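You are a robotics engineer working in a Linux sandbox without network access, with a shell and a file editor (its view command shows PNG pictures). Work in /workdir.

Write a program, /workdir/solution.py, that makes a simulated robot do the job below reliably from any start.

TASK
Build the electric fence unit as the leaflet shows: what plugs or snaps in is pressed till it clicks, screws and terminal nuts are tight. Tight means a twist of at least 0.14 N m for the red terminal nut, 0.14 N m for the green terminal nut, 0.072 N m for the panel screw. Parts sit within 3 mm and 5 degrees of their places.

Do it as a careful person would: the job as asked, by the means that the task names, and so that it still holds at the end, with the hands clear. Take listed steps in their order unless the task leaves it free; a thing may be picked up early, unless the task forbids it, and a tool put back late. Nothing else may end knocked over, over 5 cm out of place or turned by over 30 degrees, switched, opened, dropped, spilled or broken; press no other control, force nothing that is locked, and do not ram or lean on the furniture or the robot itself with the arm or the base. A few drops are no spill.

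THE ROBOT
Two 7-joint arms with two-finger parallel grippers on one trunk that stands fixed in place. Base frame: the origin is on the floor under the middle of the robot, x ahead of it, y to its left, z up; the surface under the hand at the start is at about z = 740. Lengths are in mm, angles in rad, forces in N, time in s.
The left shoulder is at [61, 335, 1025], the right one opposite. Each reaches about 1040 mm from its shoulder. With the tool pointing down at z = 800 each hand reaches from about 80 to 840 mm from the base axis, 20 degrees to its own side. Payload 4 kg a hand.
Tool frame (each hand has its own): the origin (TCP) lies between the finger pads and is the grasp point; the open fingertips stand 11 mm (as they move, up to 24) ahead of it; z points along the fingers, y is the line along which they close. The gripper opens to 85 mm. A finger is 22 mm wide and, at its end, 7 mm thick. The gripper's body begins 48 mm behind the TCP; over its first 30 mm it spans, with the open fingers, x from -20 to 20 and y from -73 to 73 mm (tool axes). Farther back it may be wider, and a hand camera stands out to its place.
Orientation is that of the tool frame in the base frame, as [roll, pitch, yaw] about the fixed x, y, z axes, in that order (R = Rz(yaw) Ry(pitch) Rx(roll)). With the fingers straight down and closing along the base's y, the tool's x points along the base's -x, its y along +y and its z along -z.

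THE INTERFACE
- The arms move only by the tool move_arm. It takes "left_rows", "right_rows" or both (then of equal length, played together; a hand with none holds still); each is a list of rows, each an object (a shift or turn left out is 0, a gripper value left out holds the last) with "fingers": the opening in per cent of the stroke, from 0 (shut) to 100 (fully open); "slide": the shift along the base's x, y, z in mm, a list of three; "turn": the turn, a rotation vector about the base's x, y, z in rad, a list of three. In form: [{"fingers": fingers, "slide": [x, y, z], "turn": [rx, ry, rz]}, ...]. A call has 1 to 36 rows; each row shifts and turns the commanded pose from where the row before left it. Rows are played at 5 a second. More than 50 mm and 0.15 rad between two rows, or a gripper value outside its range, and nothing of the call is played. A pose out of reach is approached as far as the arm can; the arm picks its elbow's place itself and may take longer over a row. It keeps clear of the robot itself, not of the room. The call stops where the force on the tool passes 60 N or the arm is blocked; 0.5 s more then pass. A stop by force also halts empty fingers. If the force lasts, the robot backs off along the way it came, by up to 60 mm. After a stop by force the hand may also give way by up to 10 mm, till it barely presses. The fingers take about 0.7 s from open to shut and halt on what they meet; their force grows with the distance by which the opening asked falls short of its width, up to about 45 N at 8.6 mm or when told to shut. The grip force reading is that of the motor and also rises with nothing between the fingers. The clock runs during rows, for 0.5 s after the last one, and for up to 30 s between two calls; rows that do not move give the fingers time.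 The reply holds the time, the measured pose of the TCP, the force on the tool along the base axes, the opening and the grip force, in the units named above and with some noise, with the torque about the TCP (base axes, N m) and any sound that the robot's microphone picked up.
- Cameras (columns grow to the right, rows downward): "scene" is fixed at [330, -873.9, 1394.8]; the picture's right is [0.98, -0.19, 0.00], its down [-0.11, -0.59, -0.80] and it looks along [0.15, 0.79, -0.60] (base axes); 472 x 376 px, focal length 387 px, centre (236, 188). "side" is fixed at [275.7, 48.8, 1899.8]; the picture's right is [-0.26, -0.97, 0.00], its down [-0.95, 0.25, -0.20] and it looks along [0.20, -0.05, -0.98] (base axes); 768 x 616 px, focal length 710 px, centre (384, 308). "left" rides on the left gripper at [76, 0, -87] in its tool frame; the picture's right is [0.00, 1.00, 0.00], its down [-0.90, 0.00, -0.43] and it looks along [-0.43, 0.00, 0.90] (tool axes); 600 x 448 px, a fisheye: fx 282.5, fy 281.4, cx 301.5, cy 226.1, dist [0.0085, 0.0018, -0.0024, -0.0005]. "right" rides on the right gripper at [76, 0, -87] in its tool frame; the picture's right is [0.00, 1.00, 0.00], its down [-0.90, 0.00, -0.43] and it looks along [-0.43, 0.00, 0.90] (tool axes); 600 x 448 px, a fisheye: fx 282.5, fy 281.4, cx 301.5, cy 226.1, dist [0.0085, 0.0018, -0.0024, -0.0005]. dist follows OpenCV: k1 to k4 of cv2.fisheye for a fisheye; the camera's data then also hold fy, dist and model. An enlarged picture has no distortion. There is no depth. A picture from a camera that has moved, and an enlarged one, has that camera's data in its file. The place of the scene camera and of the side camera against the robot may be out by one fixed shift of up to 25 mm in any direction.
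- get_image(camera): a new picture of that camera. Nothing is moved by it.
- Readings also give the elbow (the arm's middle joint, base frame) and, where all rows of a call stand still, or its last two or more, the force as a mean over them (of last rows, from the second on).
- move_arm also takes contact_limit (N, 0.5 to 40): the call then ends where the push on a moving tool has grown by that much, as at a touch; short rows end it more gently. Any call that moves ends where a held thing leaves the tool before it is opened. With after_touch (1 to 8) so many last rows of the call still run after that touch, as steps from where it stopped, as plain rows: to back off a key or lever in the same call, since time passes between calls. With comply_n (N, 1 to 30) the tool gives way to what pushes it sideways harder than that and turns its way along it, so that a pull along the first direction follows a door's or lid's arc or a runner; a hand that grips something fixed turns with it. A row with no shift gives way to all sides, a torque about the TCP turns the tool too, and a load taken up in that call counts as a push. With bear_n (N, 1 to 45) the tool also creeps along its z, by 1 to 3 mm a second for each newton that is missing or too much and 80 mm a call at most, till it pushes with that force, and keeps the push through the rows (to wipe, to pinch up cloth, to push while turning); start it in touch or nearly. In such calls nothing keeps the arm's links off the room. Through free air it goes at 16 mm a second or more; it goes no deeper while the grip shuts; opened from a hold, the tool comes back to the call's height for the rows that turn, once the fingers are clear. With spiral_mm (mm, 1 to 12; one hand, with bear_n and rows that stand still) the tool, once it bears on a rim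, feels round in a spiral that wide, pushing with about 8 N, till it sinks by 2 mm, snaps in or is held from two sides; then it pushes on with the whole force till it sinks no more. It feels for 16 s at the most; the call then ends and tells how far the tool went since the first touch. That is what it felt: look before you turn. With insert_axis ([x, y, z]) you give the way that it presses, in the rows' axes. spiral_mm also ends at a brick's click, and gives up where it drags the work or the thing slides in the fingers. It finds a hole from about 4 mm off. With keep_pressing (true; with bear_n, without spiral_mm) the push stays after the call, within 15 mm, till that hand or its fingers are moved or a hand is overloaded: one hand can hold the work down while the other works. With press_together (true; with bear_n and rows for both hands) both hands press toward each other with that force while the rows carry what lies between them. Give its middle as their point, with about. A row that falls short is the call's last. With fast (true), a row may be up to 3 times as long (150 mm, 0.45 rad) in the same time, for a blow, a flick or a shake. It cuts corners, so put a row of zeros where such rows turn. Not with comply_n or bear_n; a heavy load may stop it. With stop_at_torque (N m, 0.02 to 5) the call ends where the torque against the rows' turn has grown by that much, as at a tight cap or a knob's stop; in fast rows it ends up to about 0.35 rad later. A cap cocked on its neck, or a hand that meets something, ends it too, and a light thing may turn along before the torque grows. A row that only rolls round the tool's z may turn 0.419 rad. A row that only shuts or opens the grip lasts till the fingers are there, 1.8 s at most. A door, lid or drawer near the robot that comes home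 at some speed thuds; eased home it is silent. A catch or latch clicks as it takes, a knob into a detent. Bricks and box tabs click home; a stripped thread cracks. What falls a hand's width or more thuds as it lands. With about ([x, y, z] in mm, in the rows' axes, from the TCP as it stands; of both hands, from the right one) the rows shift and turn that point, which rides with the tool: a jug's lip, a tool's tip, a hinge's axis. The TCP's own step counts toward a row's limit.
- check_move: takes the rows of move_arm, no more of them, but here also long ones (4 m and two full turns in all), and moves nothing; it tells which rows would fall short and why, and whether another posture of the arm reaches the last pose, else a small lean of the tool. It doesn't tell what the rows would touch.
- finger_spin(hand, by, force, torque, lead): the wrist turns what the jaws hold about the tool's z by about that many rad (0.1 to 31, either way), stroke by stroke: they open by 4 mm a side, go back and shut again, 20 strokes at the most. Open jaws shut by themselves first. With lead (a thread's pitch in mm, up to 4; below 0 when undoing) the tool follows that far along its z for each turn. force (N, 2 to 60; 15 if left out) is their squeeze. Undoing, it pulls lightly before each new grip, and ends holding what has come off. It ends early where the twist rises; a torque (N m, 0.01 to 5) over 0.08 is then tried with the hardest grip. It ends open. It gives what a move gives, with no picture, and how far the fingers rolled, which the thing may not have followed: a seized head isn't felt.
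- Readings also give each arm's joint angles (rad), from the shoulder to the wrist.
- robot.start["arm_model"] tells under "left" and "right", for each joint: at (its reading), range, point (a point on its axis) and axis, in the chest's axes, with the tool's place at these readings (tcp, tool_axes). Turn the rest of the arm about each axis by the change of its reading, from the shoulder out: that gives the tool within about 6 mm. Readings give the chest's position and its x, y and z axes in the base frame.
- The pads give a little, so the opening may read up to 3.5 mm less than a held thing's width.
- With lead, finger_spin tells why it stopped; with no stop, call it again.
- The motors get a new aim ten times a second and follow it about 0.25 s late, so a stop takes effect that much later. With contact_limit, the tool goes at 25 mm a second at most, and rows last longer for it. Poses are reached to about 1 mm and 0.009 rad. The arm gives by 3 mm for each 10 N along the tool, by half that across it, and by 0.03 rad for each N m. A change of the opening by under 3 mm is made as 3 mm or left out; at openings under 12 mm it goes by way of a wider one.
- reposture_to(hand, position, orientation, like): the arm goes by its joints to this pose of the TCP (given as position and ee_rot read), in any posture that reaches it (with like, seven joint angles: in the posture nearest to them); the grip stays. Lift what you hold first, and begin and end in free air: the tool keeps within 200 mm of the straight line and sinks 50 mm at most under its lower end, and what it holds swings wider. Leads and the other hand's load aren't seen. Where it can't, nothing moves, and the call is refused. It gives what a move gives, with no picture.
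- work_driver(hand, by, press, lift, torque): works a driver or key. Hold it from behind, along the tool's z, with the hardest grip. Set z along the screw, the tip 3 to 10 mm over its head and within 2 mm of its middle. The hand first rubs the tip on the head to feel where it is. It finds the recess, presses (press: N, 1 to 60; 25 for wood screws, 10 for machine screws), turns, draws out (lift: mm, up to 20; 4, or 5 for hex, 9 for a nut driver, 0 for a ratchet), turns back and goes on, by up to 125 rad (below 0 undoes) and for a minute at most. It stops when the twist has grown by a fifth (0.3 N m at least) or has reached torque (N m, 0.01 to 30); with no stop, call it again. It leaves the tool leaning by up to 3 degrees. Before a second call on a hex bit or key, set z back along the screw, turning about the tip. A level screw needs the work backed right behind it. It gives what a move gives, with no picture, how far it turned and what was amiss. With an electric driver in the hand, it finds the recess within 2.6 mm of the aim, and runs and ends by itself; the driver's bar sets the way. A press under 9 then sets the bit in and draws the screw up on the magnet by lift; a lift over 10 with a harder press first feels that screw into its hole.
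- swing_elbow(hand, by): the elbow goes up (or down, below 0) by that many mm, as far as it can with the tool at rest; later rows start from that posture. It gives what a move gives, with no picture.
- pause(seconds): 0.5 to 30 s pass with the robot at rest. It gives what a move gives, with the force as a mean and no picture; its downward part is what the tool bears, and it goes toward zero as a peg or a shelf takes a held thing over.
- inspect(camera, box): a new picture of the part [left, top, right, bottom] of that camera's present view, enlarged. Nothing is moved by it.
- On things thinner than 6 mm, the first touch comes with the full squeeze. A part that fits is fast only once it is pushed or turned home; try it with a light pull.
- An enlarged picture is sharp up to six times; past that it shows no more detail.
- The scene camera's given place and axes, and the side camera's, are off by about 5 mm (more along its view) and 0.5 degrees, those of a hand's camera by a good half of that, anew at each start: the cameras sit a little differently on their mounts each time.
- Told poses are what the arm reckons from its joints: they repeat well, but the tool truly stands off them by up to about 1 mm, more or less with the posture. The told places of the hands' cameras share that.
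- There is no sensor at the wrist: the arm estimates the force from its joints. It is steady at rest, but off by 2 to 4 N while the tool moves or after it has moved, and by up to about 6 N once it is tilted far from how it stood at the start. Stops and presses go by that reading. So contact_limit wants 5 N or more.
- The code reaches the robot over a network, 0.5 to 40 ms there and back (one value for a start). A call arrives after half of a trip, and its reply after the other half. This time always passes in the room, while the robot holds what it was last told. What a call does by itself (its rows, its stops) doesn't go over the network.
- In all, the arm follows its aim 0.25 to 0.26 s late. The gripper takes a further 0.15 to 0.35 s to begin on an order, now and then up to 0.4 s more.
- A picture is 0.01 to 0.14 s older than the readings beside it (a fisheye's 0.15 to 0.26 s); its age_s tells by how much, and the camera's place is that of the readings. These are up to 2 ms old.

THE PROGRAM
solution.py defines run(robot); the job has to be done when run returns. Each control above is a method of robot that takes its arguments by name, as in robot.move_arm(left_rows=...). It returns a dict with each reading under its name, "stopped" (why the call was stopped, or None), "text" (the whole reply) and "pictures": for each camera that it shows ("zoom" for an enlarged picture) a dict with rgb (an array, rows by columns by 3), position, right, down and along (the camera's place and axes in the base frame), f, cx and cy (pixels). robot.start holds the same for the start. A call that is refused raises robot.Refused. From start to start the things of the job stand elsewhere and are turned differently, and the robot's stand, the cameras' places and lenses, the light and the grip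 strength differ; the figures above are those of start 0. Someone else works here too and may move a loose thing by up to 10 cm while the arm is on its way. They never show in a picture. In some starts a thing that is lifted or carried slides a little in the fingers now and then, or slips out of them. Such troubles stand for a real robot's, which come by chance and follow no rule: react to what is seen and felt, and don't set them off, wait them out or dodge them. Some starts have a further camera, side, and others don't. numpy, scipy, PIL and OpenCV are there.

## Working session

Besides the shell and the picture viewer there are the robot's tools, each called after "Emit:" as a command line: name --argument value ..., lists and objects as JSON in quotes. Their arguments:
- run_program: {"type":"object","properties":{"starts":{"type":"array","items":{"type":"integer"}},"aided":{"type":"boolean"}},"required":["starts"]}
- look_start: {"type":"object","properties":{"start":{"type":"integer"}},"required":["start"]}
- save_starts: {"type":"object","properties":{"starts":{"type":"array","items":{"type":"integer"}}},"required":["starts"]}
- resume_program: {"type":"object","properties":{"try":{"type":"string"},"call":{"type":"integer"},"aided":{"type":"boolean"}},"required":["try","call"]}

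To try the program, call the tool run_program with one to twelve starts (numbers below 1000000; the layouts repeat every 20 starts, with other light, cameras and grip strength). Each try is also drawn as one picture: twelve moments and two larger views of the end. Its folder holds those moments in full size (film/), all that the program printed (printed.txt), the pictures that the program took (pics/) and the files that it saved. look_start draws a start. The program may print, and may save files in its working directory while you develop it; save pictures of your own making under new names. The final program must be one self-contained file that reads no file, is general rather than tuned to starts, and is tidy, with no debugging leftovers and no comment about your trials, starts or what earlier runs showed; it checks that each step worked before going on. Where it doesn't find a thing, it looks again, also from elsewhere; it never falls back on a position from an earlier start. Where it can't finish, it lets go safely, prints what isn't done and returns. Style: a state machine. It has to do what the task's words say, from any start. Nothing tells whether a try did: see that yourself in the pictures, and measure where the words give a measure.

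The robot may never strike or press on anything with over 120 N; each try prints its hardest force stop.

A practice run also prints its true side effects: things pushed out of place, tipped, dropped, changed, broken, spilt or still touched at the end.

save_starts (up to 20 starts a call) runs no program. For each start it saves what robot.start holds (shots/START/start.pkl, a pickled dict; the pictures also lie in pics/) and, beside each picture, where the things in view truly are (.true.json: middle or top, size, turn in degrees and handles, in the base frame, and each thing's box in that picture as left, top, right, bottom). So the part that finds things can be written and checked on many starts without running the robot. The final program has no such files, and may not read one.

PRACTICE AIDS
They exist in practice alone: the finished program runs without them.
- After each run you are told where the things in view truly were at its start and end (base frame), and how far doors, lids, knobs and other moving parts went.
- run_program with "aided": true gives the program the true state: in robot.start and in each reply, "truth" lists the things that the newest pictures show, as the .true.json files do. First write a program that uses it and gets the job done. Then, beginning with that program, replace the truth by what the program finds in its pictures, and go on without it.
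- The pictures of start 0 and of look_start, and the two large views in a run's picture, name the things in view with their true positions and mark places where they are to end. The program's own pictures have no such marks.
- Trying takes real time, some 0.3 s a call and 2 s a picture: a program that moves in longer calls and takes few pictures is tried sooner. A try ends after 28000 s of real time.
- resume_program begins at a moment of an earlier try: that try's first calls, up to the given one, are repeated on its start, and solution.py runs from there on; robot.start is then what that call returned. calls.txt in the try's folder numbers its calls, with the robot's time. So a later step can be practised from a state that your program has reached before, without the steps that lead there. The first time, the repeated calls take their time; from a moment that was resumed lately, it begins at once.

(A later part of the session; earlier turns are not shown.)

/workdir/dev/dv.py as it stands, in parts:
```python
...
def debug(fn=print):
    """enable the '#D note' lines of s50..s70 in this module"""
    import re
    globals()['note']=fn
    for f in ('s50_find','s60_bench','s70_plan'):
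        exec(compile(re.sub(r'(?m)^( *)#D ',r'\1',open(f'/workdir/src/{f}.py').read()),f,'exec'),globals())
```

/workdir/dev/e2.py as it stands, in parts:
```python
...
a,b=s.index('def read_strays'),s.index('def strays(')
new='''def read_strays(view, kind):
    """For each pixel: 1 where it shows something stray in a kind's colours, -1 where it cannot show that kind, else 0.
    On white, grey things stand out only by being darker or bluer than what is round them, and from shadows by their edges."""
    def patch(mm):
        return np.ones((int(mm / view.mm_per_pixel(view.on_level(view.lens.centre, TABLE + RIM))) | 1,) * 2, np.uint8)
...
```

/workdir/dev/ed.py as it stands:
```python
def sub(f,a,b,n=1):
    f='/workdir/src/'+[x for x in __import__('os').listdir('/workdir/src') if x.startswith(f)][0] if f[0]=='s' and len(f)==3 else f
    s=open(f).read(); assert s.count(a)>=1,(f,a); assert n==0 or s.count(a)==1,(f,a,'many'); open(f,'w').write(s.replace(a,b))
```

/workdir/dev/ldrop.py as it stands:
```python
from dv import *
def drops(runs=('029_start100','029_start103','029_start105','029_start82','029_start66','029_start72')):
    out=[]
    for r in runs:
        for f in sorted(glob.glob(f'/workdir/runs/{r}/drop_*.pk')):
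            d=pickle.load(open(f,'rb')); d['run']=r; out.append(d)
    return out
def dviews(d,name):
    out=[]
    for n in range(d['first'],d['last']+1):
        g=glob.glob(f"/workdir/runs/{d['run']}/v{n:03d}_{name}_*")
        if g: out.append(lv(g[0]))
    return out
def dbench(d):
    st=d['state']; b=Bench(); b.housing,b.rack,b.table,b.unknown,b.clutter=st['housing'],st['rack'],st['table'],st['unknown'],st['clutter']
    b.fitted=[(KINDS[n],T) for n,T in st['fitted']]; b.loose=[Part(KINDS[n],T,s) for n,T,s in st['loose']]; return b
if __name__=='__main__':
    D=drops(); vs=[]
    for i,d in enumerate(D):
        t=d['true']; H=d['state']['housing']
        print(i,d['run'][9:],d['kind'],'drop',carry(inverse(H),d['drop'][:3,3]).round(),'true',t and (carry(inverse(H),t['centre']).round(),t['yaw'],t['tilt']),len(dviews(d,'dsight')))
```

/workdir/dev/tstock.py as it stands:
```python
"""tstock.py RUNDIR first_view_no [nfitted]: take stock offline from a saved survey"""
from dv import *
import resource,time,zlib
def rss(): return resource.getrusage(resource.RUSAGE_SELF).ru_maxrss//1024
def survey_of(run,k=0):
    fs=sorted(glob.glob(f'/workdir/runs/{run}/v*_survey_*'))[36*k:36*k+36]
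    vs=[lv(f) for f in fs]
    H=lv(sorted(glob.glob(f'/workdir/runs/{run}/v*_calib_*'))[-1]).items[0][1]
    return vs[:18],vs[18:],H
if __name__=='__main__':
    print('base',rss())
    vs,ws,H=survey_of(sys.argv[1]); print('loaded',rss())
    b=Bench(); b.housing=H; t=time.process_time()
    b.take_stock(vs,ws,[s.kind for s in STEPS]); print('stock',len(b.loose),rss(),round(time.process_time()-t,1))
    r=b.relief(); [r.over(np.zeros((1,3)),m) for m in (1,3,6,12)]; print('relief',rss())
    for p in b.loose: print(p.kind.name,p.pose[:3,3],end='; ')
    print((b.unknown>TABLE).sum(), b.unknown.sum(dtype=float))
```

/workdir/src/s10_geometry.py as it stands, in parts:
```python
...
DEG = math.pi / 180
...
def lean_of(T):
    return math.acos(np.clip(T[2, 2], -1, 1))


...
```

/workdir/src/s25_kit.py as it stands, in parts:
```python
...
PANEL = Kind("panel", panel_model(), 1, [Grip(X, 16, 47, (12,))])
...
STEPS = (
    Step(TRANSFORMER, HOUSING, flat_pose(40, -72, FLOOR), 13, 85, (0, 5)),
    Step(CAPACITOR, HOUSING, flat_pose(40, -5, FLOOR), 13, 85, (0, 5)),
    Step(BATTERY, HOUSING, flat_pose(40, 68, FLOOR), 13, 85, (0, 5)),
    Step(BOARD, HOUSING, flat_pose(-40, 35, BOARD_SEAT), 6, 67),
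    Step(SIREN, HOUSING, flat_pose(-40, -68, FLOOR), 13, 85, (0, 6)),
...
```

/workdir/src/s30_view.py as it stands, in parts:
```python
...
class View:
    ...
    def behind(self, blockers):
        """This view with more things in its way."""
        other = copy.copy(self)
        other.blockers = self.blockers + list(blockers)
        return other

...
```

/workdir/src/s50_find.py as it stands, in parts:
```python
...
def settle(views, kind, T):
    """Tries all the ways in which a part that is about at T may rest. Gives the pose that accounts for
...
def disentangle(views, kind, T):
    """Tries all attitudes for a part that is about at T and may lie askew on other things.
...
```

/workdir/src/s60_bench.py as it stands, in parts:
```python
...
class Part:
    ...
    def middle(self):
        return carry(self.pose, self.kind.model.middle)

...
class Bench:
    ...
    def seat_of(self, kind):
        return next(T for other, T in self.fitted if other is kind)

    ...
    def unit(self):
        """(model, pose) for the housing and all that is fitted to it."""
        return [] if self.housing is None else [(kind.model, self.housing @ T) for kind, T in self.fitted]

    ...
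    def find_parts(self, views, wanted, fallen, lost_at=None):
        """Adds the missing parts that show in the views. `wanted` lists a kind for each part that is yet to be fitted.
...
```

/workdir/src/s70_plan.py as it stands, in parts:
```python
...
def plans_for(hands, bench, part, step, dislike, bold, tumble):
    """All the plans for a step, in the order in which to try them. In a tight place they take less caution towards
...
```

View /workdir/pics/m.png

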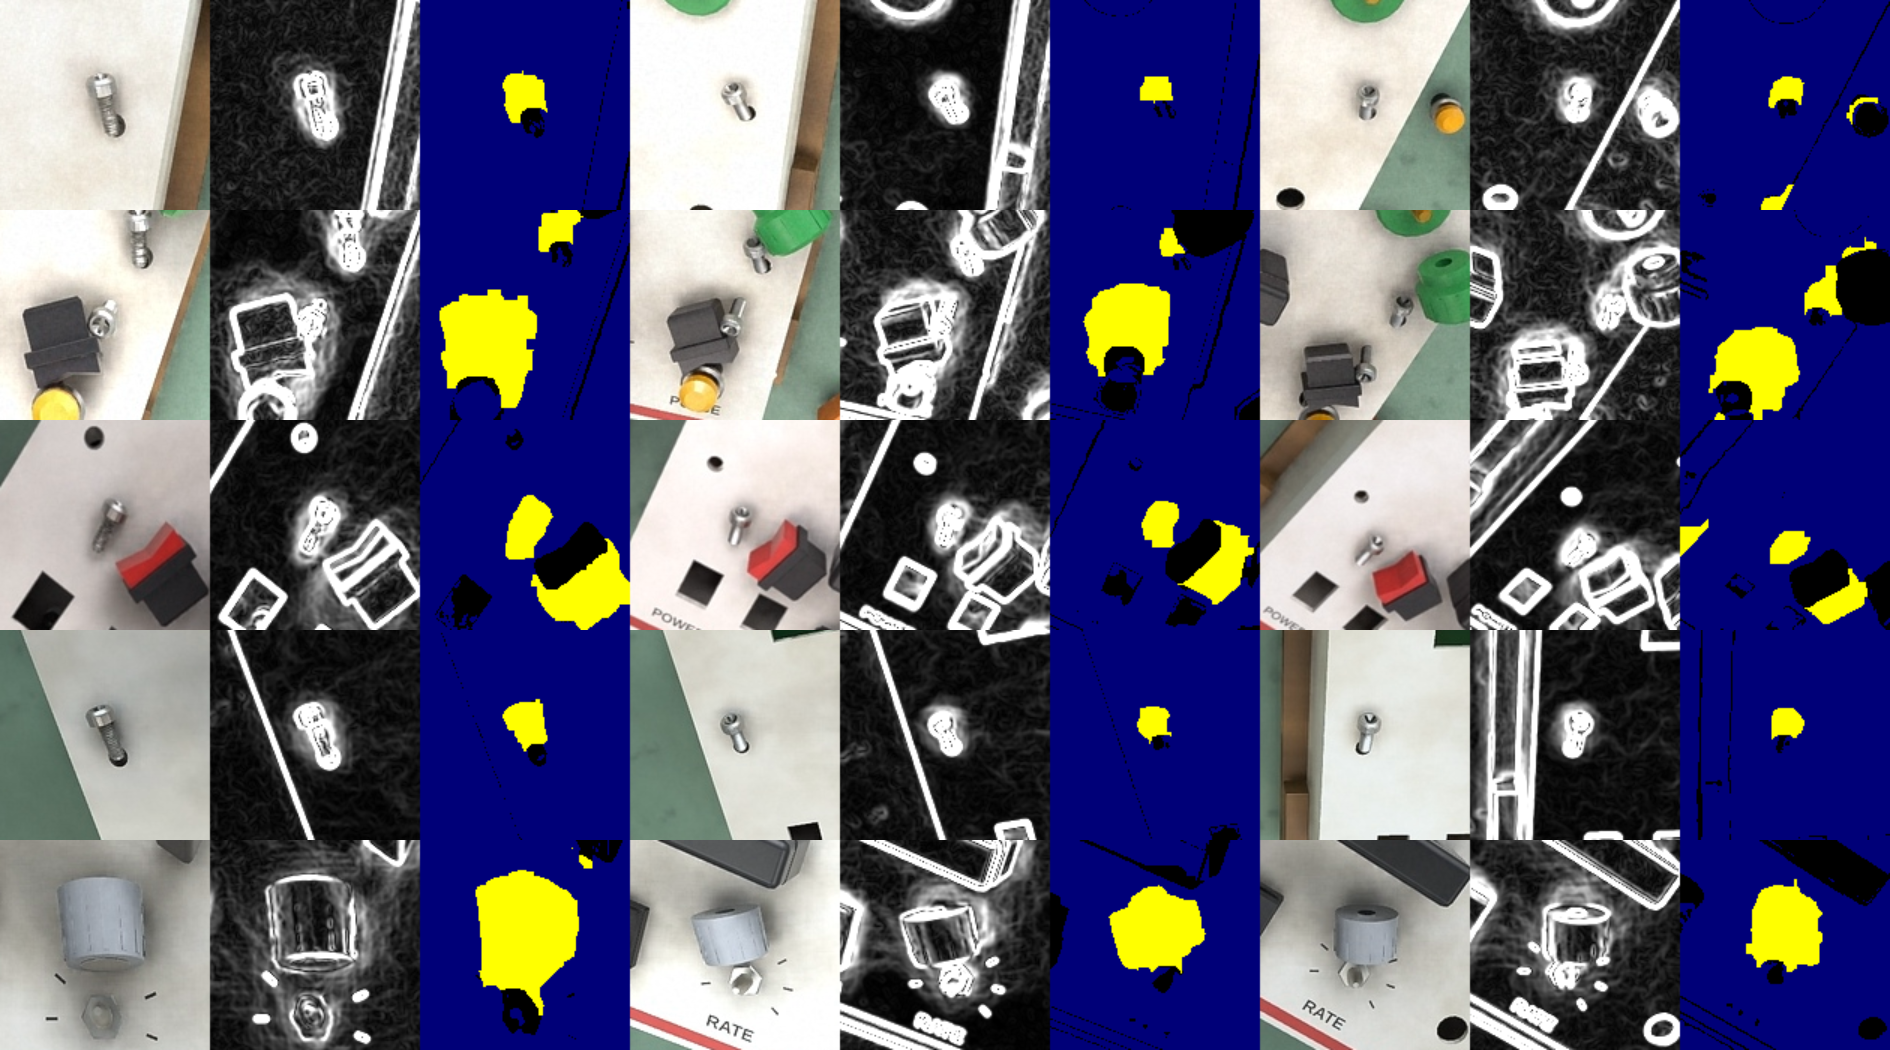

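```bash
cd /workdir/dev; python3 - <<'EOF'
from ed import sub
sub('s60','''    def give_up(self, part):
''','''    def note_fitted(self, part, step):
        """Counts a part as one with the unit from now on. The panel hides all that was fitted before it."""
        seat = self.seat_of(step.parent) @ step.seat
        self.fitted = [*self.fitted[:1 if part.kind is PANEL else None], (part.kind, seat)]
        self.loose.remove(part)

    def give_up(self, part):
''')
sub('s80','''                self.bench.loose.remove(part)
                self.bench.fitted.append((part.kind, self.bench.seat_of(step.parent) @ step.seat))
''','''                self.bench.note_fitted(part, step)
''')
EOF
cat dbg.py; cat tfind.py; cat tplan.py | head -60; cat build.py
```

```text
import pickle, time as _time, traceback, base64, zlib
np.set_printoptions(precision=2, suppress=True, linewidth=200)
_D = dict(t=0.0, n=0, t0=_time.time())
def _log(*a):
    with open('log.txt', 'a') as f: print(*a, file=f)
def _state(job):
    b = job.bench
    return dict(housing=b.housing, fitted=[(k.name, T) for k, T in b.fitted], loose=[(p.kind.name, p.pose, p.sure) for p in b.loose], rack=b.rack, slots={k.name: T for k, T in b.slots.items()},
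                table=b.table, unknown=b.unknown, clutter=b.clutter, todo=len(job.todo), hand=job.hand.name, t=_D['t'], hands={h.name: (h.mount, h.table_rgb, h.shoulder) for h in job.hands})
def note(*a, job=None):
    _log(f"{_D['t']:.0f}", *a, *([f'[real {_time.time()-_D["t0"]:.0f} cpu {_time.process_time():.0f} MB {__import__("resource").getrusage(0).ru_maxrss//1024}]'] if job and a[1] == 'choose' else []))
    if job is not None and a[1] == 'choose':
        open(f"state_{_D['t']:06.1f}_{len(STEPS)-len(job.todo):02d}.z", 'wb').write(zlib.compress(pickle.dumps(_state(job))))
def trace(h, r):
    _D['t'] = r.get('time', _D['t'])
    extra = {k: v for k, v in r.items() if v is not None and not k.startswith(('left_', 'right_', 'chest', 'arm_')) and k not in ('text', 'pictures', 'time') and 'joints allow' not in k}
    _log(f"      ~{_D['t']:.1f}", h.name[0], h.position.round(1), 'F', h.force, 'w', h.opening, 'tw', round(h.twist(h.pose), 1), 'q', np.array(r[h.name + '_joint angles']).round(1), extra or '')
def keep(job, name, views, items):
    for v in views if job.todo else ():
        _D['n'] += 1
        f = f"v{_D['n']:03d}_{name}_{job.todo[0].kind.name.replace(' ', '')}"
        pickle.dump(dict(jpg=cv2.imencode('.jpg', v.image.rgb, [1, 96])[1], lens=vars(v.lens), tool=v.tool, camera=v.camera, table_rgb=v.image.table_rgb, opening=job.hand.opening,
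                         items=[(_name(m), T) for m, T in items or []], blockers=[(_name(m), T) for m, T in v.blockers], held=job.held), open(f + '.vw', 'wb'))
def _kinds(): return {k.name: k for k in globals().values() if isinstance(k, Kind)}
def _name(m):
    for k in _kinds().values():
        if k.model is m: return k.name
    return 'rack' if m is RACK else 'empty' if m is EMPTY_HOUSING else 'fingers'
RESUME = None
import os
if 'FAST' in globals():
    def tighten(self):
        self.progress.fast = True; return self.verify
    Job.tighten = tighten
    MOST_SETBACKS = 5
    _stop = Job.stop
    def stop(self):
        if len(self.todo) > 1 and self.todo[0].kind not in (PANEL, BOARD) and self.held is None and self.bench.housing is not None:
            note('SKIPPED', self.todo.pop(0).kind.name); self.progress = Progress()
            return self.choose
        return _stop(self)
    Job.stop = stop
def run(robot):
    try:
        if RESUME is None: return Job(robot).run()
        st = pickle.loads(zlib.decompress(base64.b64decode(RESUME))); K = _kinds()
        class R:
            def __init__(s): s.start = dict(robot.start); s.start.setdefault('arm_model', {n: {'point': [None, v[2] - np.array(robot.start['chest position'])]} for n, v in st['hands'].items()})
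            def __getattr__(s, k): return getattr(robot, k)
        job = Job(R()); b = job.bench
        b.housing, b.rack, b.table, b.unknown = st['housing'], st['rack'], st['table'], st['unknown']
        b.slots = {K[n]: T for n, T in st.get('slots', {}).items()}
        b.clutter = st.get('clutter', b.unknown > TABLE)
        b.fitted = [(K[n], T) for n, T in st['fitted']]
        for n, T, known in st['loose']: b.loose.append(Part(K[n], T, known))
        for h in job.hands:
            h.mount, h.table_rgb, _ = st['hands'][h.name]
            if h.name == st['hand']: job.hand = h
        job.todo = job.todo[len(STEPS) - st['todo']:][:RESUME_STEPS]; job.relief = b.relief(); job.state = job.choose; job.run()
    except Exception:
        _log(traceback.format_exc()); raise
from dv import *
from tstock import survey_of
import time
MM=pickle.load(open('/workdir/dev/mounts.pk','rb'))
def survey(s):
    """views, wide views, housing"""
    run=[r for r in glob.glob(f'/workdir/runs/02[4-9]_start{s}')+glob.glob(f'/workdir/runs/0[3-9]?_start{s}') if len(glob.glob(r+'/v*_survey_*'))>=36]
    if run:
        vs,ws,H=survey_of(os.path.basename(run[0])); last=TABLE_RGB
        for v in vs+ws:
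            t=table_colour(v.rgb); last=last if t is None else t; v.image=Image(v.rgb,last)
        return vs,ws,H
    vs=[ldvw(f) for f in sorted(glob.glob(f'/workdir/runs/02[01]_start{s}/s_*.vw'))]
    for v in vs: v.camera=v.tool@MM[s][v.handname][1]
    return [v for v in vs if v.lens.dist is None],[v for v in vs if v.lens.dist is not None],MM[s]['right'][0]
def regain(vs,level):
    g=level/np.mean([v.image.table_rgb[1]*255 for v in vs]); rng=np.random.default_rng(0)
    for v in vs:
        rgb=np.clip(v.rgb*g+rng.normal(0,2 if g<1 else 0,v.rgb.shape),0,255).astype(np.uint8); t=table_colour(rgb); v.image=Image(rgb,v.image.table_rgb*g if t is None else t)
if __name__=='__main__':
  level=float(os.environ.get('LEVEL',0)); notes=[]; debug(lambda *a:notes.append(a))
  for s in map(int,sys.argv[1:]):
    vs,ws,H=survey(s); t=time.time(); notes.clear()
    if level: regain(vs+ws,level)
    b=Bench(); b.housing=H; b.take_stock(vs,ws,[st.kind for st in STEPS])
    old=pickle.load(open(f'/workdir/dev/found{s}.pk','rb'))[1] if os.path.exists(f'/workdir/dev/found{s}.pk') else []
    diff=[p.kind.name for p in b.loose if not any(n==p.kind.name and np.linalg.norm(T[:3,3]-p.pose[:3,3])<3 for n,T in old)]
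    print(s,len(vs),len(ws),len(b.loose),round(time.time()-t,1),'s missing',[k.name for k in {st.kind for st in STEPS} if sum(p.kind is k for p in b.loose)<sum(st.kind is k for st in STEPS)],'diff',diff if old else '-',
          'low',[(a[1],float(a[-1])) for a in notes if a[0]=='stock' and a[-1]<0.6],'unk',int((b.unknown>TABLE).sum()),flush=True)
    if not level: pickle.dump((H,[(p.kind.name,p.pose) for p in b.loose],b.rack,b.table,b.unknown),open(f'/workdir/dev/found{s}.pk','wb'))
from dv import *
import time
K=KINDS
def fake(name):
    h=Hand.__new__(Hand); h.name=name; h.side=1 if name=='left' else -1; h.shoulder=np.array([61,335*h.side,1025.]); h.mount=NOMINAL_MOUNT; return h
hands=[fake('right'),fake('left')]
def load(s):
    H,loose,rack,table,unk=pickle.load(open(f'/workdir/dev/found{s}.pk','rb'))
    b=Bench(); b.housing=H; b.loose=[Part(K[n],T,True) for n,T in loose]; b.rack=rack; b.table=table; b.unknown=unk; b.slots={p.kind:p.pose for p in b.loose if p.kind.stand}; return b
def lean(T): return round(np.linalg.norm(yaw_and_lean(T)[1])/DEG)
def chain(b,part,st):
    out=[]; asides=0
    for _ in range(5):
        p=next(plans_for(hands,b,part,st,lambda h,g:0,True,part.fallen and not part.askew and asides>0),None)
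        if p is None: return out+['NONE'],99
        out.append('R'*p.grasp.rough+f'{p.hand.name[0]}{p.cost:.0f}:{lean(p.start@p.grasp.tool)}/{lean(p.goal@p.grasp.tool)}'+('' if p.step.parent else f'>{lean_of(p.goal)/DEG:.0f}'+'s'*(p.step.entry>0)))
        if p.step.parent: return out,p.cost+10*(len(out)>1)
        part.pose=p.goal; asides+=p.grasp.rough
        if p.grasp.rough:
            if part.askew or asides>1: return out+['aside'],50
            part.pose=shifted(p.goal,-2*UP)
        if 1.95<lean_of(p.goal)<2.2: return out+['tumble'],50
    return out+['LOOP'],99
def plan_all(b,fall=None,rng=None):
    out=[]
    for st in STEPS:
        t=time.time(); parent=b.pose_of(st.parent)
        part=min((p for p in b.loose if p.kind is st.kind),key=lambda p:np.linalg.norm(p.pose[:3,3]-carry(parent,st.seat[:3,3])))
        if fall is None:
            c,cost=chain(b,part,st)
            if cost>8 or '*' in c[0]: out.append(f'{st.kind.name[:5]}:'+','.join(c))
        elif st.kind.name in fall:
            spots=[s for s,r in b.free_spots(b.relief(part),st.kind.size.max()/2+15) if np.linalg.norm(s-part.middle[:2])<160]
            for rest in st.kind.rests[1:]:
                t=time.time(); T=flat_pose(0,0,0,rng.uniform(0,6.28))@rest; part.pose=shifted(T,(*spots[rng.integers(len(spots))],0)-carry(T,st.kind.model.middle)*(1,1,0))
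                c,cost=chain(b,part,st); print(f'   {st.kind.name} tilt {lean_of(rest)/DEG:.0f}',*c,f'[{time.time()-t:.0f}s]',flush=True)
        if st.snaps:
            top=carry(parent@st.seat,st.kind.model.high[2]*UP)
            if not pushing_poses(hands,b.relief(part),top): out.append('nopush:'+st.kind.name)
        b.loose.remove(part); b.fitted.append((st.kind,b.seat_of(st.parent)@st.seat))
    print(' '.join(out),flush=True)
if __name__=='__main__':
  fall=sys.argv[1].split(',') if not sys.argv[1].isdigit() else None
  for s in map(int,sys.argv[1+bool(fall):]):
    b=load(s); print(s,b.housing[:2,3].round(),end=' '); plan_all(b,fall and [n for n in K if any(f in n for f in fall)],np.random.default_rng(s))
def upto(b,n):
    for st in STEPS[:n]:
        seat=carry(b.pose_of(st.parent),st.seat[:3,3])
        b.loose.remove(min((p for p in b.loose if p.kind is st.kind),key=lambda p:np.linalg.norm(p.pose[:3,3]-seat))); b.fitted.append((st.kind,b.seat_of(st.parent)@st.seat))
def picture(b,part=None,out='/workdir/pics/m.png',c=None,half=150):
    import PIL.Image
    r=b.relief(); h=np.clip((r.widened[0]/10-TABLE)*4,0,255).astype(np.uint8); im=np.dstack([h,h,h]); u=(b.unknown>TABLE).repeat(CELL,0).repeat(CELL,1); im[u,2]=0; im[u,0]=np.maximum(im[u,0],100)
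    if part is not None:
        i,j=(part.middle[:2]-MAP_CORNER).astype(int); cv2.circle(im,(j,i),18,(0,255,0)); im=im[i-half:i+half,j-half:j+half]
    return im[::-1,::-1]
def why(b,part,r,n=5,grasps=None):
    rows=[]; kind=part.kind
    for g in grasps or top_grasps(kind):
        for turn in kind.turns:
            tool=part.pose@turn@g.tool; ok=[h.name[0] for h in hands if h.can_take(tool) and h.can_take(shifted(tool,20*UP))]
"""build.py [-d] [-r STATEFILE NSTEPS] [tails]: -d enables the '#D ' lines and adds dev/dbg.py"""
import sys,glob,re,base64,os
args=sys.argv[1:]; dbg='-d' in args; args=[a for a in args if a!='-d']; tail=''
if '-r' in args:
    i=args.index('-r'); f=glob.glob(args[i+1])[0]; n=int(args[i+2]); del args[i:i+3]; dbg=True
    tail=f"\nRESUME = {base64.b64encode(open(f,'rb').read())!r}\nRESUME_STEPS = {n}\n"
    t=float(os.path.basename(f).split('_')[1]); calls=[l.split() for l in open(os.path.dirname(f)+'/calls.txt')]
    print('resume at call',[c[0] for c in calls if c[-1] in('move_arm','swing_elbow') and float(c[1])<=t+0.06][-1])
mods=sorted(glob.glob('/workdir/src/s*.py'))
src='\n\n'.join(open(f).read().strip('\n')+'\n' for f in mods)
src=re.sub(r'(?m)^( *)#D ',r'\1',src) if dbg else re.sub(r'(?m)^ *#D .*\n','',src)
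if '-f' in args: args.remove('-f'); src+='\nFAST = 1\n'
for t in (['dbg'] if dbg else [])+args: src+='\n\n'+open(f'/workdir/dev/{t}.py').read()
src+=tail
open('/workdir/solution.py','w').write(src); compile(src,'solution.py','exec'); print(len(src.splitlines()),'lines')
```

```bash
cd /workdir/dev; cat > x28.py <<'EOF'
from x24 import *
import tplan
notes=[]; debug(lambda *a,**k:print(*a) if a[0]!='    rest' else None)
for i,kind,b,get,c in cases:
    if str(i) not in sys.argv[1:]: continue
    vs=get()
    for v in vs: v.blockers=[x for x in v.blockers if x[0].high[2]<30 and x[0].low[2]<-50]
    b.loose=[p for p in b.loose if p.kind is not kind or i=='139' and np.linalg.norm(p.middle[:2]-c[:2])>0 and p.sure and False]
    b.find_parts(vs,[kind],True,c+(15,10,0))
    p=b.loose[-1]; print(i,p.kind.name,p.middle,c)
    p.askew=True
    T,s=disentangle([v.behind(b.unit()) for v in vs[:3]],kind,p.pose); p.pose=T; print('askew',s,p.middle,lean_of(T)/DEG)
    st=[s for s in STEPS if s.kind is kind][0]
    pl=next(plans_for(tplan.hands,b,p,st,lambda h,g:0,False,False),None); print(pl and (pl.cost,pl.grasp.width,pl.grasp.rough))
    print(settle([v.behind(b.unit()) for v in vs[:3]],kind,p.pose)[1])
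EOF
(OMP_NUM_THREADS=1 timeout 500 python3 x28.py 139 135 > /tmp/a.txt 2>&1 &) ; OMP_NUM_THREADS=1 timeout 400 python3 tfind.py 66 72; OMP_NUM_THREADS=1 timeout 100 python3 tplan.py 66; sleep 5; cat /tmp/a.txt
```

```text
66 18 18 20 28.1 s missing [] diff [] low [] unk 15831
72 18 18 20 22.9 s missing [] diff [] low [] unk 15349
66 [690.  51.] capac:r12:30/30 black:Rr17:28/28>0,l1:0/0 black:r6:20/20>0,l1:0/0 black:r8:0/0 displ:r2:6/6>0,l2:6/6
139 screw [652.41 258.26 831.2 ] [648. 258. 830.]
askew 0.7457627118644068 [651.88 256.07 825.55] 24.18698215438932
  rough 6968 60
(np.float64(2.236766231158392), 9, True)
0.0
135 knob [656.26  12.36 839.19] [652.  10. 837.]
askew 0.4825608778665193 [653.94  12.07 836.79] 104.76334812955514
  rough 6288 60
(np.float64(2.132830185015622), 23, True)
0.0
```

```bash
cd /workdir; python3 dev/build.py -d; cp -r src old/src_run032; df -h /workdir | tail -1
```

```text
2454 lines
/dev/vda        252G  8.8G   73G  11% /
```

Emit:
run_program --starts '[141,142,143,145,146,148,150,152,154,157]'

```text
start 141: the program ran to its end; ended at 2201 s after 1087 calls; force stops 0; side effects: none; picture: runs/032_start141/film.png
truly, at the start (base frame, mm): battery pack middle [499.0, 264.0, 767.0], turned -82.0 degrees; pulse capacitor middle [833.0, -180.0, 764.0], turned 172.0 degrees; pulse transformer middle [460.0, -341.0, 766.0], turned -73.0 degrees; round siren middle [740.0, -75.0, 758.0], turned 100.0 degrees; control board middle [506.0, 382.0, 756.0], turned 42.0 degrees; fence unit panel middle [726.0, 414.0, 766.0], turned 1.0 degrees; plug-in relay middle [656.0, -257.0, 754.0], turned 134.0 degrees; red fuse middle [465.0, -125.0, 759.0], turned -90.0 degrees; yellow fuse middle [465.0, -165.0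, 759.0], turned -90.0 degrees; panel screw middle [504.0, -27.0, 748.0], turned 10.0 degrees; panel screw middle [544.0, -72.0, 748.0], turned -37.0 degrees; rocker switch middle [524.0, -153.0, 752.0], turned 140.0 degrees; rocker switch middle [428.0, 38.0, 752.0], turned -4.0 degrees; rocker switch middle [722.0, -167.0, 752.0], turned -62.0 degrees; rocker switch middle [612.0, -112.0, 752.0], turned 41.0 degrees; voltage display middle [727.0, -265.0, 750.0], turned -126.0 degrees
truly, at the end (base frame, mm): battery pack middle [681.0, 167.0, 777.0], turned -90.0 degrees; pulse capacitor middle [680.0, 96.0, 774.0], turned -90.0 degrees; pulse transformer middle [681.0, 28.0, 776.0], turned -90.0 degrees; round siren middle [601.0, 32.0, 768.0], turned 38.0 degrees; control board middle [601.0, 135.0, 784.0], turned -90.0 degrees; fence unit panel middle [640.0, 100.0, 834.0], turned -90.0 degrees; plug-in relay middle [601.0, 169.0, 786.0], turned -90.0 degrees; red fuse middle [601.0, 113.0, 782.0], turned -90.0 degrees; yellow fuse middle [601.0, 92.0, 782.0], turned -90.0 degrees; panel screw middle [640.0, 208.0, 823.0], turned -4.0 degrees; panel screw middle [640.0, -8.0, 823.0], turned 106.0 degrees; rocker switch middle [588.0, 192.0, 826.0], turned 90.0 degrees; rocker switch middle [588.0, 162.0, 826.0], turned -90.0 degrees; rocker switch middle [588.0, 102.0, 826.0], turned 90.0 degrees; rocker switch middle [588.0, 132.0, 826.0], turned 90.0 degrees; voltage display middle [694.0, 162.0, 832.0], turned 90.0 degrees
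approach: the screw is no longer where it was
straddle: the fingers do not reach the panel beside the screw
align: the left hand was stopped: stopped in row 4 (left hand): the held thing left the tool; the commanded pose is now the measured one
sight: the display is not where it was thought to be
No display is to be seen.
Not fitted: display, red nut, green nut.

start 142: the program ran to its end; ended at 2224 s after 867 calls; force stops 0; side effects: none; picture: runs/032_start142/film.png
truly, at the start (base frame, mm): battery pack middle [499.0, 293.0, 767.0], turned -150.0 degrees; pulse capacitor middle [665.0, -239.0, 764.0], turned 100.0 degrees; pulse transformer middle [814.0, -214.0, 766.0], turned 129.0 degrees; round siren middle [831.0, -420.0, 758.0], turned -8.0 degrees; control board middle [476.0, 464.0, 756.0], turned -13.0 degrees; fence unit panel middle [655.0, 333.0, 766.0], turned -89.0 degrees; plug-in relay middle [823.0, -120.0, 754.0], turned -84.0 degrees; red fuse middle [465.0, -175.0, 759.0], turned -90.0 degrees; yellow fuse middle [465.0, -215.0, 759.0], turned -90.0 degrees; panel screw middle [530.0, 134.0, 748.0], turned -140.0 degrees; panel screw middle [424.0, -48.0, 748.0], turned -15.0 degrees; rocker switch middle [472.0, -352.0, 752.0], turned -117.0 degrees; rocker switch middle [527.0, -194.0, 752.0], turned 76.0 degrees; rocker switch middle [562.0, -153.0, 752.0], turned 121.0 degrees; rocker switch middle [602.0, -233.0, 752.0], turned -10.0 degrees; voltage display middle [617.0, -372.0, 750.0], turned 73.0 degrees
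truly, at the end (base frame, mm): battery pack middle [680.0, 118.0, 777.0], turned 90.0 degrees; pulse transformer middle [681.0, -22.0, 776.0], turned 90.0 degrees; control board middle [601.0, 86.0, 784.0], turned -90.0 degrees; fence unit panel middle [640.0, 50.0, 834.0], turned -90.0 degrees; plug-in relay middle [601.0, 120.0, 786.0], turned -90.0 degrees; red fuse middle [601.0, 64.0, 782.0], turned -90.0 degrees; yellow fuse middle [601.0, 43.0, 783.0], turned -90.0 degrees; panel screw middle [640.0, 158.0, 823.0], turned 176.0 degrees; panel screw middle [640.0, -58.0, 823.0], turned -55.0 degrees; rocker switch middle [588.0, 142.0, 826.0], turned -90.0 degrees; rocker switch middle [588.0, 82.0, 826.0], turned 90.0 degrees; rocker switch middle [588.0, 112.0, 826.0], turned -90.0 degrees; rocker switch middle [588.0, 52.0, 826.0], turned 90.0 degrees; voltage display middle [692.0, 111.0, 826.0], turned -90.0 degrees; pulse lamp middle [587.0, -44.0, 829.0], turned 169.0 degrees; rate knob middle [588.0, 4.0, 837.0], turned -130.0 degrees
carry: the right hand was stopped: stopped in row 4 (right hand): the held thing left the tool; the commanded pose is now the measured one
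The fence unit is built.

start 143: the program ran to its end; ended at 1830 s after 765 calls; force stops 0; side effects: none; picture: runs/032_start143/film.png
truly, at the start (base frame, mm): battery pack middle [501.0, 139.0, 767.0], turned -17.0 degrees; pulse capacitor middle [674.0, 20.0, 764.0], turned -65.0 degrees; pulse transformer middle [607.0, -469.0, 766.0], turned -161.0 degrees; round siren middle [507.0, -450.0, 758.0], turned 102.0 degrees; control board middle [409.0, 237.0, 756.0], turned -91.0 degrees; fence unit panel middle [606.0, 317.0, 766.0], turned 16.0 degrees; plug-in relay middle [422.0, -286.0, 754.0], turned 10.0 degrees; red fuse middle [365.0, -275.0, 759.0], turned -90.0 degrees; yellow fuse middle [365.0, -315.0, 759.0], turned -90.0 degrees; panel screw middle [484.0, -394.0, 748.0], turned 28.0 degrees; panel screw middle [302.0, -217.0, 748.0], turned -46.0 degrees; rocker switch middle [706.0, -76.0, 752.0], turned -4.0 degrees; rocker switch middle [457.0, -508.0, 752.0], turned -46.0 degrees; rocker switch middle [325.0, -80.0, 752.0], turned 171.0 degrees; rocker switch middle [504.0, -358.0, 752.0], turned -10.0 degrees; voltage display middle [548.0, -291.0, 750.0], turned 60.0 degrees
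truly, at the end (base frame, mm): battery pack middle [580.0, 18.0, 777.0], turned -90.0 degrees; pulse capacitor middle [580.0, -55.0, 774.0], turned -90.0 degrees; pulse transformer middle [580.0, -121.0, 776.0], turned -90.0 degrees; round siren middle [500.0, -117.0, 768.0], turned 165.0 degrees; control board middle [501.0, -15.0, 784.0], turned -90.0 degrees; fence unit panel middle [539.0, -49.0, 834.0], turned -90.0 degrees; plug-in relay middle [501.0, 19.0, 786.0], turned 90.0 degrees; red fuse middle [501.0, -37.0, 782.0], turned -90.0 degrees; yellow fuse middle [501.0, -58.0, 782.0], turned -90.0 degrees; panel screw middle [540.0, -158.0, 823.0], turned -11.0 degrees; panel screw middle [540.0, 58.0, 823.0], turned -51.0 degrees; rocker switch middle [487.0, 43.0, 826.0], turned -90.0 degrees; rocker switch middle [487.0, -47.0, 826.0], turned 90.0 degrees; rocker switch middle [487.0, 13.0, 826.0], turned -90.0 degrees; rocker switch middle [487.0, -17.0, 826.0], turned 90.0 degrees; voltage display middle [591.0, 13.0, 826.0], turned 90.0 degrees
carry: the left hand was stopped: stopped in row 1 (left hand): the held thing left the tool; the commanded pose is now the measured one
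The fence unit is built.

start 145: the program ran to its end; ended at 1953 s after 765 calls; force stops 0; side effects: none; picture: runs/032_start145/film.png
truly, at the start (base frame, mm): battery pack middle [536.0, 184.0, 767.0], turned 167.0 degrees; pulse capacitor middle [719.0, -308.0, 764.0], turned -179.0 degrees; pulse transformer middle [418.0, -453.0, 766.0], turned 45.0 degrees; round siren middle [544.0, -234.0, 758.0], turned -17.0 degrees; control board middle [373.0, 294.0, 756.0], turned -163.0 degrees; fence unit panel middle [600.0, 377.0, 766.0], turned 155.0 degrees; plug-in relay middle [615.0, -172.0, 754.0], turned 67.0 degrees; red fuse middle [365.0, -225.0, 759.0], turned -90.0 degrees; yellow fuse middle [365.0, -265.0, 759.0], turned -90.0 degrees; panel screw middle [351.0, -468.0, 748.0], turned 14.0 degrees; rocker switch middle [609.0, -285.0, 752.0], turned 176.0 degrees; rocker switch middle [373.0, -115.0, 752.0], turned -35.0 degrees; rocker switch middle [417.0, -93.0, 752.0], turned -151.0 degrees; rocker switch middle [674.0, -401.0, 752.0], turned 129.0 degrees; voltage display middle [505.0, -383.0, 750.0], turned 58.0 degrees; pulse lamp middle [807.0, -378.0, 752.0], turned 162.0 degrees
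truly, at the end (base frame, mm): battery pack middle [581.0, 67.0, 777.0], turned 90.0 degrees; pulse capacitor middle [580.0, -6.0, 774.0], turned -90.0 degrees; pulse transformer middle [580.0, -72.0, 776.0], turned 90.0 degrees; round siren middle [499.0, -68.0, 768.0], turned 11.0 degrees; control board middle [501.0, 35.0, 784.0], turned -90.0 degrees; fence unit panel middle [540.0, 0.0, 834.0], turned -90.0 degrees; plug-in relay middle [501.0, 70.0, 787.0], turned 90.0 degrees; red fuse middle [501.0, 13.0, 782.0], turned -90.0 degrees; yellow fuse middle [501.0, -8.0, 782.0], turned -90.0 degrees; panel screw middle [540.0, -108.0, 823.0], turned 47.0 degrees; rocker switch middle [488.0, 92.0, 826.0], turned -90.0 degrees; rocker switch middle [488.0, 32.0, 826.0], turned 90.0 degrees; rocker switch middle [488.0, 62.0, 826.0], turned -90.0 degrees; rocker switch middle [488.0, 2.0, 826.0], turned -90.0 degrees; voltage display middle [592.0, 62.0, 826.0], turned 90.0 degrees; pulse lamp middle [488.0, -94.0, 829.0], turned -167.0 degrees
The fence unit is built.

start 146: the program ran to its end; ended at 2224 s after 888 calls; force stops 0; side effects: none; picture: runs/032_start146/film.png
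truly, at the start (base frame, mm): battery pack middle [521.0, 240.0, 767.0], turned 165.0 degrees; pulse capacitor middle [803.0, -306.0, 764.0], turned -141.0 degrees; pulse transformer middle [617.0, -272.0, 766.0], turned -90.0 degrees; round siren middle [574.0, -429.0, 758.0], turned -51.0 degrees; control board middle [551.0, 363.0, 756.0], turned -72.0 degrees; fence unit panel middle [725.0, 337.0, 766.0], turned -88.0 degrees; plug-in relay middle [730.0, -303.0, 754.0], turned -178.0 degrees; red fuse middle [515.0, -175.0, 759.0], turned -90.0 degrees; yellow fuse middle [515.0, -215.0, 759.0], turned -90.0 degrees; rocker switch middle [643.0, -123.0, 752.0], turned 26.0 degrees; rocker switch middle [860.0, -4.0, 752.0], turned 92.0 degrees; rocker switch middle [744.0, -400.0, 752.0], turned -175.0 degrees; rocker switch middle [828.0, -104.0, 752.0], turned -46.0 degrees; voltage display middle [548.0, -350.0, 750.0], turned 0.0 degrees; pulse lamp middle [673.0, -187.0, 752.0], turned 9.0 degrees; rate knob middle [767.0, -123.0, 748.0], turned 124.0 degrees
truly, at the end (base frame, mm): battery pack middle [730.0, 119.0, 777.0], turned 90.0 degrees; pulse capacitor middle [730.0, 44.0, 774.0], turned -90.0 degrees; pulse transformer middle [730.0, -22.0, 776.0], turned -90.0 degrees; round siren middle [651.0, -18.0, 768.0], turned -94.0 degrees; control board middle [651.0, 85.0, 784.0], turned -90.0 degrees; fence unit panel middle [691.0, 50.0, 834.0], turned -90.0 degrees; plug-in relay middle [651.0, 120.0, 786.0], turned -90.0 degrees; red fuse middle [651.0, 63.0, 782.0], turned -90.0 degrees; yellow fuse middle [651.0, 42.0, 782.0], turned -90.0 degrees; panel screw middle [690.0, -58.0, 823.0], turned -33.0 degrees; rocker switch middle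 [639.0, 143.0, 826.0], turned 90.0 degrees; rocker switch middle [639.0, 113.0, 826.0], turned 90.0 degrees; rocker switch middle [639.0, 53.0, 826.0], turned -90.0 degrees; rocker switch middle [639.0, 83.0, 826.0], turned -90.0 degrees; voltage display middle [743.0, 112.0, 826.0], turned 90.0 degrees; pulse lamp middle [638.0, -43.0, 829.0], turned 25.0 degrees
turn: the screw is not yet tight
The fence unit is built.

start 148: the program ran to its end; ended at 2316 s after 895 calls; force stops 0; side effects: none; picture: runs/032_start148/film.png
truly, at the start (base frame, mm): battery pack middle [502.0, 320.0, 767.0], turned -7.0 degrees; pulse capacitor middle [546.0, -334.0, 764.0], turned 179.0 degrees; pulse transformer middle [661.0, -205.0, 766.0], turned -150.0 degrees; round siren middle [784.0, -280.0, 758.0], turned 40.0 degrees; control board middle [514.0, 499.0, 756.0], turned -46.0 degrees; fence unit panel middle [701.0, 379.0, 766.0], turned 102.0 degrees; plug-in relay middle [793.0, -135.0, 754.0], turned 137.0 degrees; red fuse middle [515.0, -125.0, 759.0], turned -90.0 degrees; yellow fuse middle [515.0, -165.0, 759.0], turned -90.0 degrees; panel screw middle [630.0, -314.0, 748.0], turned -129.0 degrees; rocker switch middle [886.0, -365.0, 752.0], turned 158.0 degrees; rocker switch middle [593.0, -283.0, 752.0], turned -47.0 degrees; rocker switch middle [643.0, -81.0, 752.0], turned -96.0 degrees; rocker switch middle [683.0, -126.0, 752.0], turned 167.0 degrees; voltage display middle [589.0, -79.0, 750.0], turned -83.0 degrees; pulse lamp middle [651.0, -278.0, 752.0], turned -178.0 degrees
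truly, at the end (base frame, mm): battery pack middle [731.0, 167.0, 777.0], turned -90.0 degrees; pulse capacitor middle [730.0, 94.0, 774.0], turned 90.0 degrees; pulse transformer middle [730.0, 28.0, 776.0], turned -90.0 degrees; round siren middle [651.0, 32.0, 768.0], turned 24.0 degrees; control board middle [648.0, 136.0, 787.0], turned -92.0 degrees; fence unit panel middle [689.0, 100.0, 834.0], turned -90.0 degrees; plug-in relay middle [649.0, 170.0, 788.0], turned 88.0 degrees; red fuse middle [647.0, 114.0, 787.0], turned -92.0 degrees; yellow fuse middle [646.0, 93.0, 788.0], turned -92.0 degrees; panel screw middle [690.0, -8.0, 823.0], turned -124.0 degrees; rocker switch middle [637.0, 192.0, 826.0], turned 90.0 degrees; rocker switch middle [637.0, 102.0, 826.0], turned 90.0 degrees; rocker switch middle [637.0, 162.0, 826.0], turned -90.0 degrees; rocker switch middle [637.0, 132.0, 826.0], turned -91.0 degrees; voltage display middle [741.0, 161.0, 826.0], turned -90.0 degrees; pulse lamp middle [637.0, 6.0, 829.0], turned -150.0 degrees
The fence unit is built.

start 150: the program ran to its end; ended at 655 s after 513 calls; force stops 0; side effects: fe fuse yellow on the floor; picture: runs/032_start150/film.png
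truly, at the start (base frame, mm): battery pack middle [620.0, 174.0, 767.0], turned 135.0 degrees; pulse capacitor middle [693.0, -520.0, 764.0], turned -13.0 degrees; pulse transformer middle [778.0, -308.0, 766.0], turned -93.0 degrees; round siren middle [607.0, -498.0, 758.0], turned 85.0 degrees; control board middle [574.0, 331.0, 756.0], turned -35.0 degrees; fence unit panel middle [822.0, 341.0, 766.0], turned 112.0 degrees; plug-in relay middle [536.0, 122.0, 754.0], turned 4.0 degrees; red fuse middle [515.0, -275.0, 759.0], turned -90.0 degrees; yellow fuse middle [515.0, -315.0, 759.0], turned -90.0 degrees; panel screw middle [470.0, -176.0, 748.0], turned -27.0 degrees; panel screw middle [626.0, -344.0, 748.0], turned -162.0 degrees; rocker switch middle [764.0, -225.0, 752.0], turned 37.0 degrees; rocker switch middle [759.0, -388.0, 752.0], turned 12.0 degrees; rocker switch middle [842.0, -457.0, 752.0], turned -11.0 degrees; rocker switch middle [699.0, -430.0, 752.0], turned -28.0 degrees; voltage display middle [685.0, -324.0, 750.0], turned 107.0 degrees
truly, at the end (base frame, mm): battery pack middle [730.0, 19.0, 777.0], turned 90.0 degrees; pulse capacitor middle [731.0, -55.0, 774.0], turned 90.0 degrees; pulse transformer middle [730.0, -122.0, 776.0], turned -90.0 degrees; round siren middle [651.0, -118.0, 768.0], turned 99.0 degrees; control board middle [650.0, -15.0, 784.0], turned -90.0 degrees; fence unit panel middle [822.0, 341.0, 766.0], turned 112.0 degrees; plug-in relay middle [650.0, 19.0, 786.0], turned -90.0 degrees; red fuse middle [650.0, -37.0, 782.0], turned -91.0 degrees; yellow fuse middle [-213.0, -327.0, 9.0], turned -89.0 degrees; panel screw middle [470.0, -176.0, 748.0], turned -27.0 degrees; panel screw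 middle [626.0, -344.0, 748.0], turned -162.0 degrees; rocker switch middle [764.0, -225.0, 752.0], turned 37.0 degrees; rocker switch middle [759.0, -388.0, 752.0], turned 12.0 degrees; rocker switch middle [842.0, -457.0, 752.0], turned -11.0 degrees; rocker switch middle [699.0, -430.0, 752.0], turned -28.0 degrees; voltage display middle [685.0, -324.0, 750.0], turned 107.0 degrees
carry: the right hand was stopped: stopped in row 6 (right hand): the held thing left the tool; the commanded pose is now the measured one
No yellow fuse is to be seen.
Not fitted: yellow fuse, panel, screw, screw, red rocker, black rocker, black rocker, black rocker, knob, lamp, display, red nut, green nut.

start 152: the program ran to its end; ended at 2035 s after 837 calls; force stops 0; side effects: none; picture: runs/032_start152/film.png
truly, at the start (base frame, mm): battery pack middle [465.0, 353.0, 767.0], turned 151.0 degrees; pulse capacitor middle [592.0, -94.0, 764.0], turned -141.0 degrees; pulse transformer middle [694.0, -214.0, 766.0], turned -83.0 degrees; round siren middle [542.0, -314.0, 758.0], turned -120.0 degrees; control board middle [452.0, 508.0, 756.0], turned -73.0 degrees; fence unit panel middle [666.0, 395.0, 766.0], turned -99.0 degrees; plug-in relay middle [556.0, -239.0, 754.0], turned 131.0 degrees; red fuse middle [465.0, -125.0, 759.0], turned -90.0 degrees; yellow fuse middle [465.0, -165.0, 759.0], turned -90.0 degrees; panel screw middle [634.0, -334.0, 748.0], turned 37.0 degrees; rocker switch middle [880.0, -230.0, 752.0], turned -55.0 degrees; rocker switch middle [413.0, 156.0, 752.0], turned 135.0 degrees; rocker switch middle [518.0, -67.0, 752.0], turned 173.0 degrees; rocker switch middle [613.0, -160.0, 752.0], turned 11.0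 degrees; voltage display middle [766.0, -97.0, 750.0], turned 146.0 degrees; pulse lamp middle [570.0, -375.0, 752.0], turned -16.0 degrees
truly, at the end (base frame, mm): battery pack middle [680.0, 168.0, 777.0], turned 90.0 degrees; pulse capacitor middle [680.0, 95.0, 774.0], turned 89.0 degrees; pulse transformer middle [679.0, 28.0, 776.0], turned -90.0 degrees; round siren middle [599.0, 33.0, 768.0], turned -151.0 degrees; control board middle [600.0, 135.0, 784.0], turned -90.0 degrees; fence unit panel middle [639.0, 100.0, 834.0], turned -90.0 degrees; plug-in relay middle [600.0, 169.0, 786.0], turned -90.0 degrees; red fuse middle [600.0, 113.0, 782.0], turned -90.0 degrees; yellow fuse middle [600.0, 92.0, 782.0], turned -90.0 degrees; panel screw middle [639.0, -8.0, 823.0], turned 25.0 degrees; rocker switch middle [587.0, 192.0, 826.0], turned -90.0 degrees; rocker switch middle [587.0, 162.0, 826.0], turned 90.0 degrees; rocker switch middle [587.0, 132.0, 826.0], turned -90.0 degrees; rocker switch middle [587.0, 102.0, 826.0], turned 90.0 degrees; voltage display middle [691.0, 162.0, 826.0], turned 90.0 degrees; pulse lamp middle [587.0, 6.0, 829.0], turned 14.0 degrees
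carry: the left hand was stopped: stopped in row 4 (left hand): the held thing left the tool; the commanded pose is now the measured one
The fence unit is built.

start 154: the program ran to its end; ended at 2042 s after 851 calls; force stops 0; side effects: none; picture: runs/032_start154/film.png
truly, at the start (base frame, mm): battery pack middle [510.0, 243.0, 767.0], turned 30.0 degrees; pulse capacitor middle [777.0, -243.0, 764.0], turned -168.0 degrees; pulse transformer middle [891.0, -525.0, 766.0], turned -25.0 degrees; round siren middle [616.0, -239.0, 758.0], turned 8.0 degrees; control board middle [510.0, 382.0, 756.0], turned -115.0 degrees; fence unit panel middle [773.0, 358.0, 766.0], turned -161.0 degrees; plug-in relay middle [616.0, -458.0, 754.0], turned -153.0 degrees; red fuse middle [515.0, -275.0, 759.0], turned -90.0 degrees; yellow fuse middle [515.0, -315.0, 759.0], turned -90.0 degrees; rocker switch middle [713.0, -325.0, 752.0], turned -8.0 degrees; rocker switch middle [627.0, -302.0, 752.0], turned 112.0 degrees; rocker switch middle [905.0, -331.0, 752.0], turned 155.0 degrees; rocker switch middle [537.0, -182.0, 752.0], turned 142.0 degrees; voltage display middle [681.0, -266.0, 750.0], turned 94.0 degrees; pulse lamp middle [485.0, -367.0, 752.0], turned 6.0 degrees; rate knob middle [903.0, -381.0, 748.0], turned 93.0 degrees
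truly, at the end (base frame, mm): battery pack middle [731.0, 19.0, 777.0], turned -90.0 degrees; pulse capacitor middle [731.0, -54.0, 774.0], turned -90.0 degrees; pulse transformer middle [731.0, -121.0, 776.0], turned 90.0 degrees; round siren middle [651.0, -117.0, 768.0], turned -24.0 degrees; control board middle [651.0, -15.0, 784.0], turned -90.0 degrees; fence unit panel middle [690.0, -48.0, 834.0], turned -90.0 degrees; plug-in relay middle [651.0, 20.0, 786.0], turned -90.0 degrees; red fuse middle [652.0, -37.0, 782.0], turned -90.0 degrees; yellow fuse middle [652.0, -58.0, 782.0], turned -90.0 degrees; panel screw middle [691.0, 59.0, 823.0], turned -2.0 degrees; panel screw middle [691.0, -157.0, 823.0], turned -158.0 degrees; rocker switch middle [638.0, 44.0, 826.0], turned 90.0 degrees; rocker switch middle [638.0, -16.0, 826.0], turned -90.0 degrees; rocker switch middle [638.0, -46.0, 826.0], turned -90.0 degrees; rocker switch middle [638.0, 14.0, 826.0], turned 90.0 degrees; voltage display middle [742.0, 14.0, 826.0], turned 90.0 degrees
approach: the transformer is no longer where it was
The fence unit is built.

start 157: the program ran to its end; ended at 2515 s after 960 calls; force stops 0; side effects: none; picture: runs/032_start157/film.png
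truly, at the start (base frame, mm): battery pack middle [530.0, 268.0, 767.0], turned -66.0 degrees; pulse capacitor middle [738.0, -96.0, 764.0], turned -82.0 degrees; pulse transformer middle [626.0, -103.0, 766.0], turned 81.0 degrees; round siren middle [873.0, -377.0, 758.0], turned -162.0 degrees; control board middle [582.0, 477.0, 756.0], turned 16.0 degrees; fence unit panel middle [797.0, 488.0, 766.0], turned -100.0 degrees; plug-in relay middle [573.0, -372.0, 754.0], turned 62.0 degrees; red fuse middle [515.0, -125.0, 759.0], turned -90.0 degrees; yellow fuse middle [515.0, -165.0, 759.0], turned -90.0 degrees; panel screw middle [565.0, 78.0, 748.0], turned 144.0 degrees; rocker switch middle [735.0, -208.0, 752.0], turned 68.0 degrees; rocker switch middle [582.0, -162.0, 752.0], turned -136.0 degrees; rocker switch middle [560.0, -45.0, 752.0], turned 151.0 degrees; rocker switch middle [830.0, -78.0, 752.0], turned 180.0 degrees; voltage display middle [492.0, -358.0, 750.0], turned 135.0 degrees; pulse lamp middle [484.0, -25.0, 752.0], turned -125.0 degrees
truly, at the end (base frame, mm): battery pack middle [731.0, 168.0, 777.0], turned -90.0 degrees; pulse capacitor middle [730.0, 94.0, 774.0], turned -90.0 degrees; pulse transformer middle [731.0, 28.0, 776.0], turned 90.0 degrees; round siren middle [650.0, 33.0, 768.0], turned -180.0 degrees; control board middle [651.0, 136.0, 784.0], turned -90.0 degrees; fence unit panel middle [691.0, 100.0, 834.0], turned -90.0 degrees; plug-in relay middle [651.0, 170.0, 786.0], turned 89.0 degrees; panel screw middle [690.0, -8.0, 823.0], turned -118.0 degrees; rocker switch middle [640.0, 193.0, 826.0], turned -91.0 degrees; rocker switch middle [639.0, 103.0, 826.0], turned -90.0 degrees; rocker switch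 middle [639.0, 163.0, 826.0], turned 90.0 degrees; rocker switch middle [639.0, 133.0, 826.0], turned -90.0 degrees; voltage display middle [743.0, 162.0, 826.0], turned 90.0 degrees; pulse lamp middle [639.0, 7.0, 829.0], turned -139.0 degrees; rate knob middle [639.0, 55.0, 837.0], turned 90.0 degrees; red terminal nut middle [741.0, 70.0, 842.0], turned -106.0 degrees
approach: the transformer is no longer where it was
carry: the hand was stopped over the red rocker's seat: stopped in row 10 (right hand): the held thing left the tool; the commanded pose is now the measured one
The fence unit is built.
```

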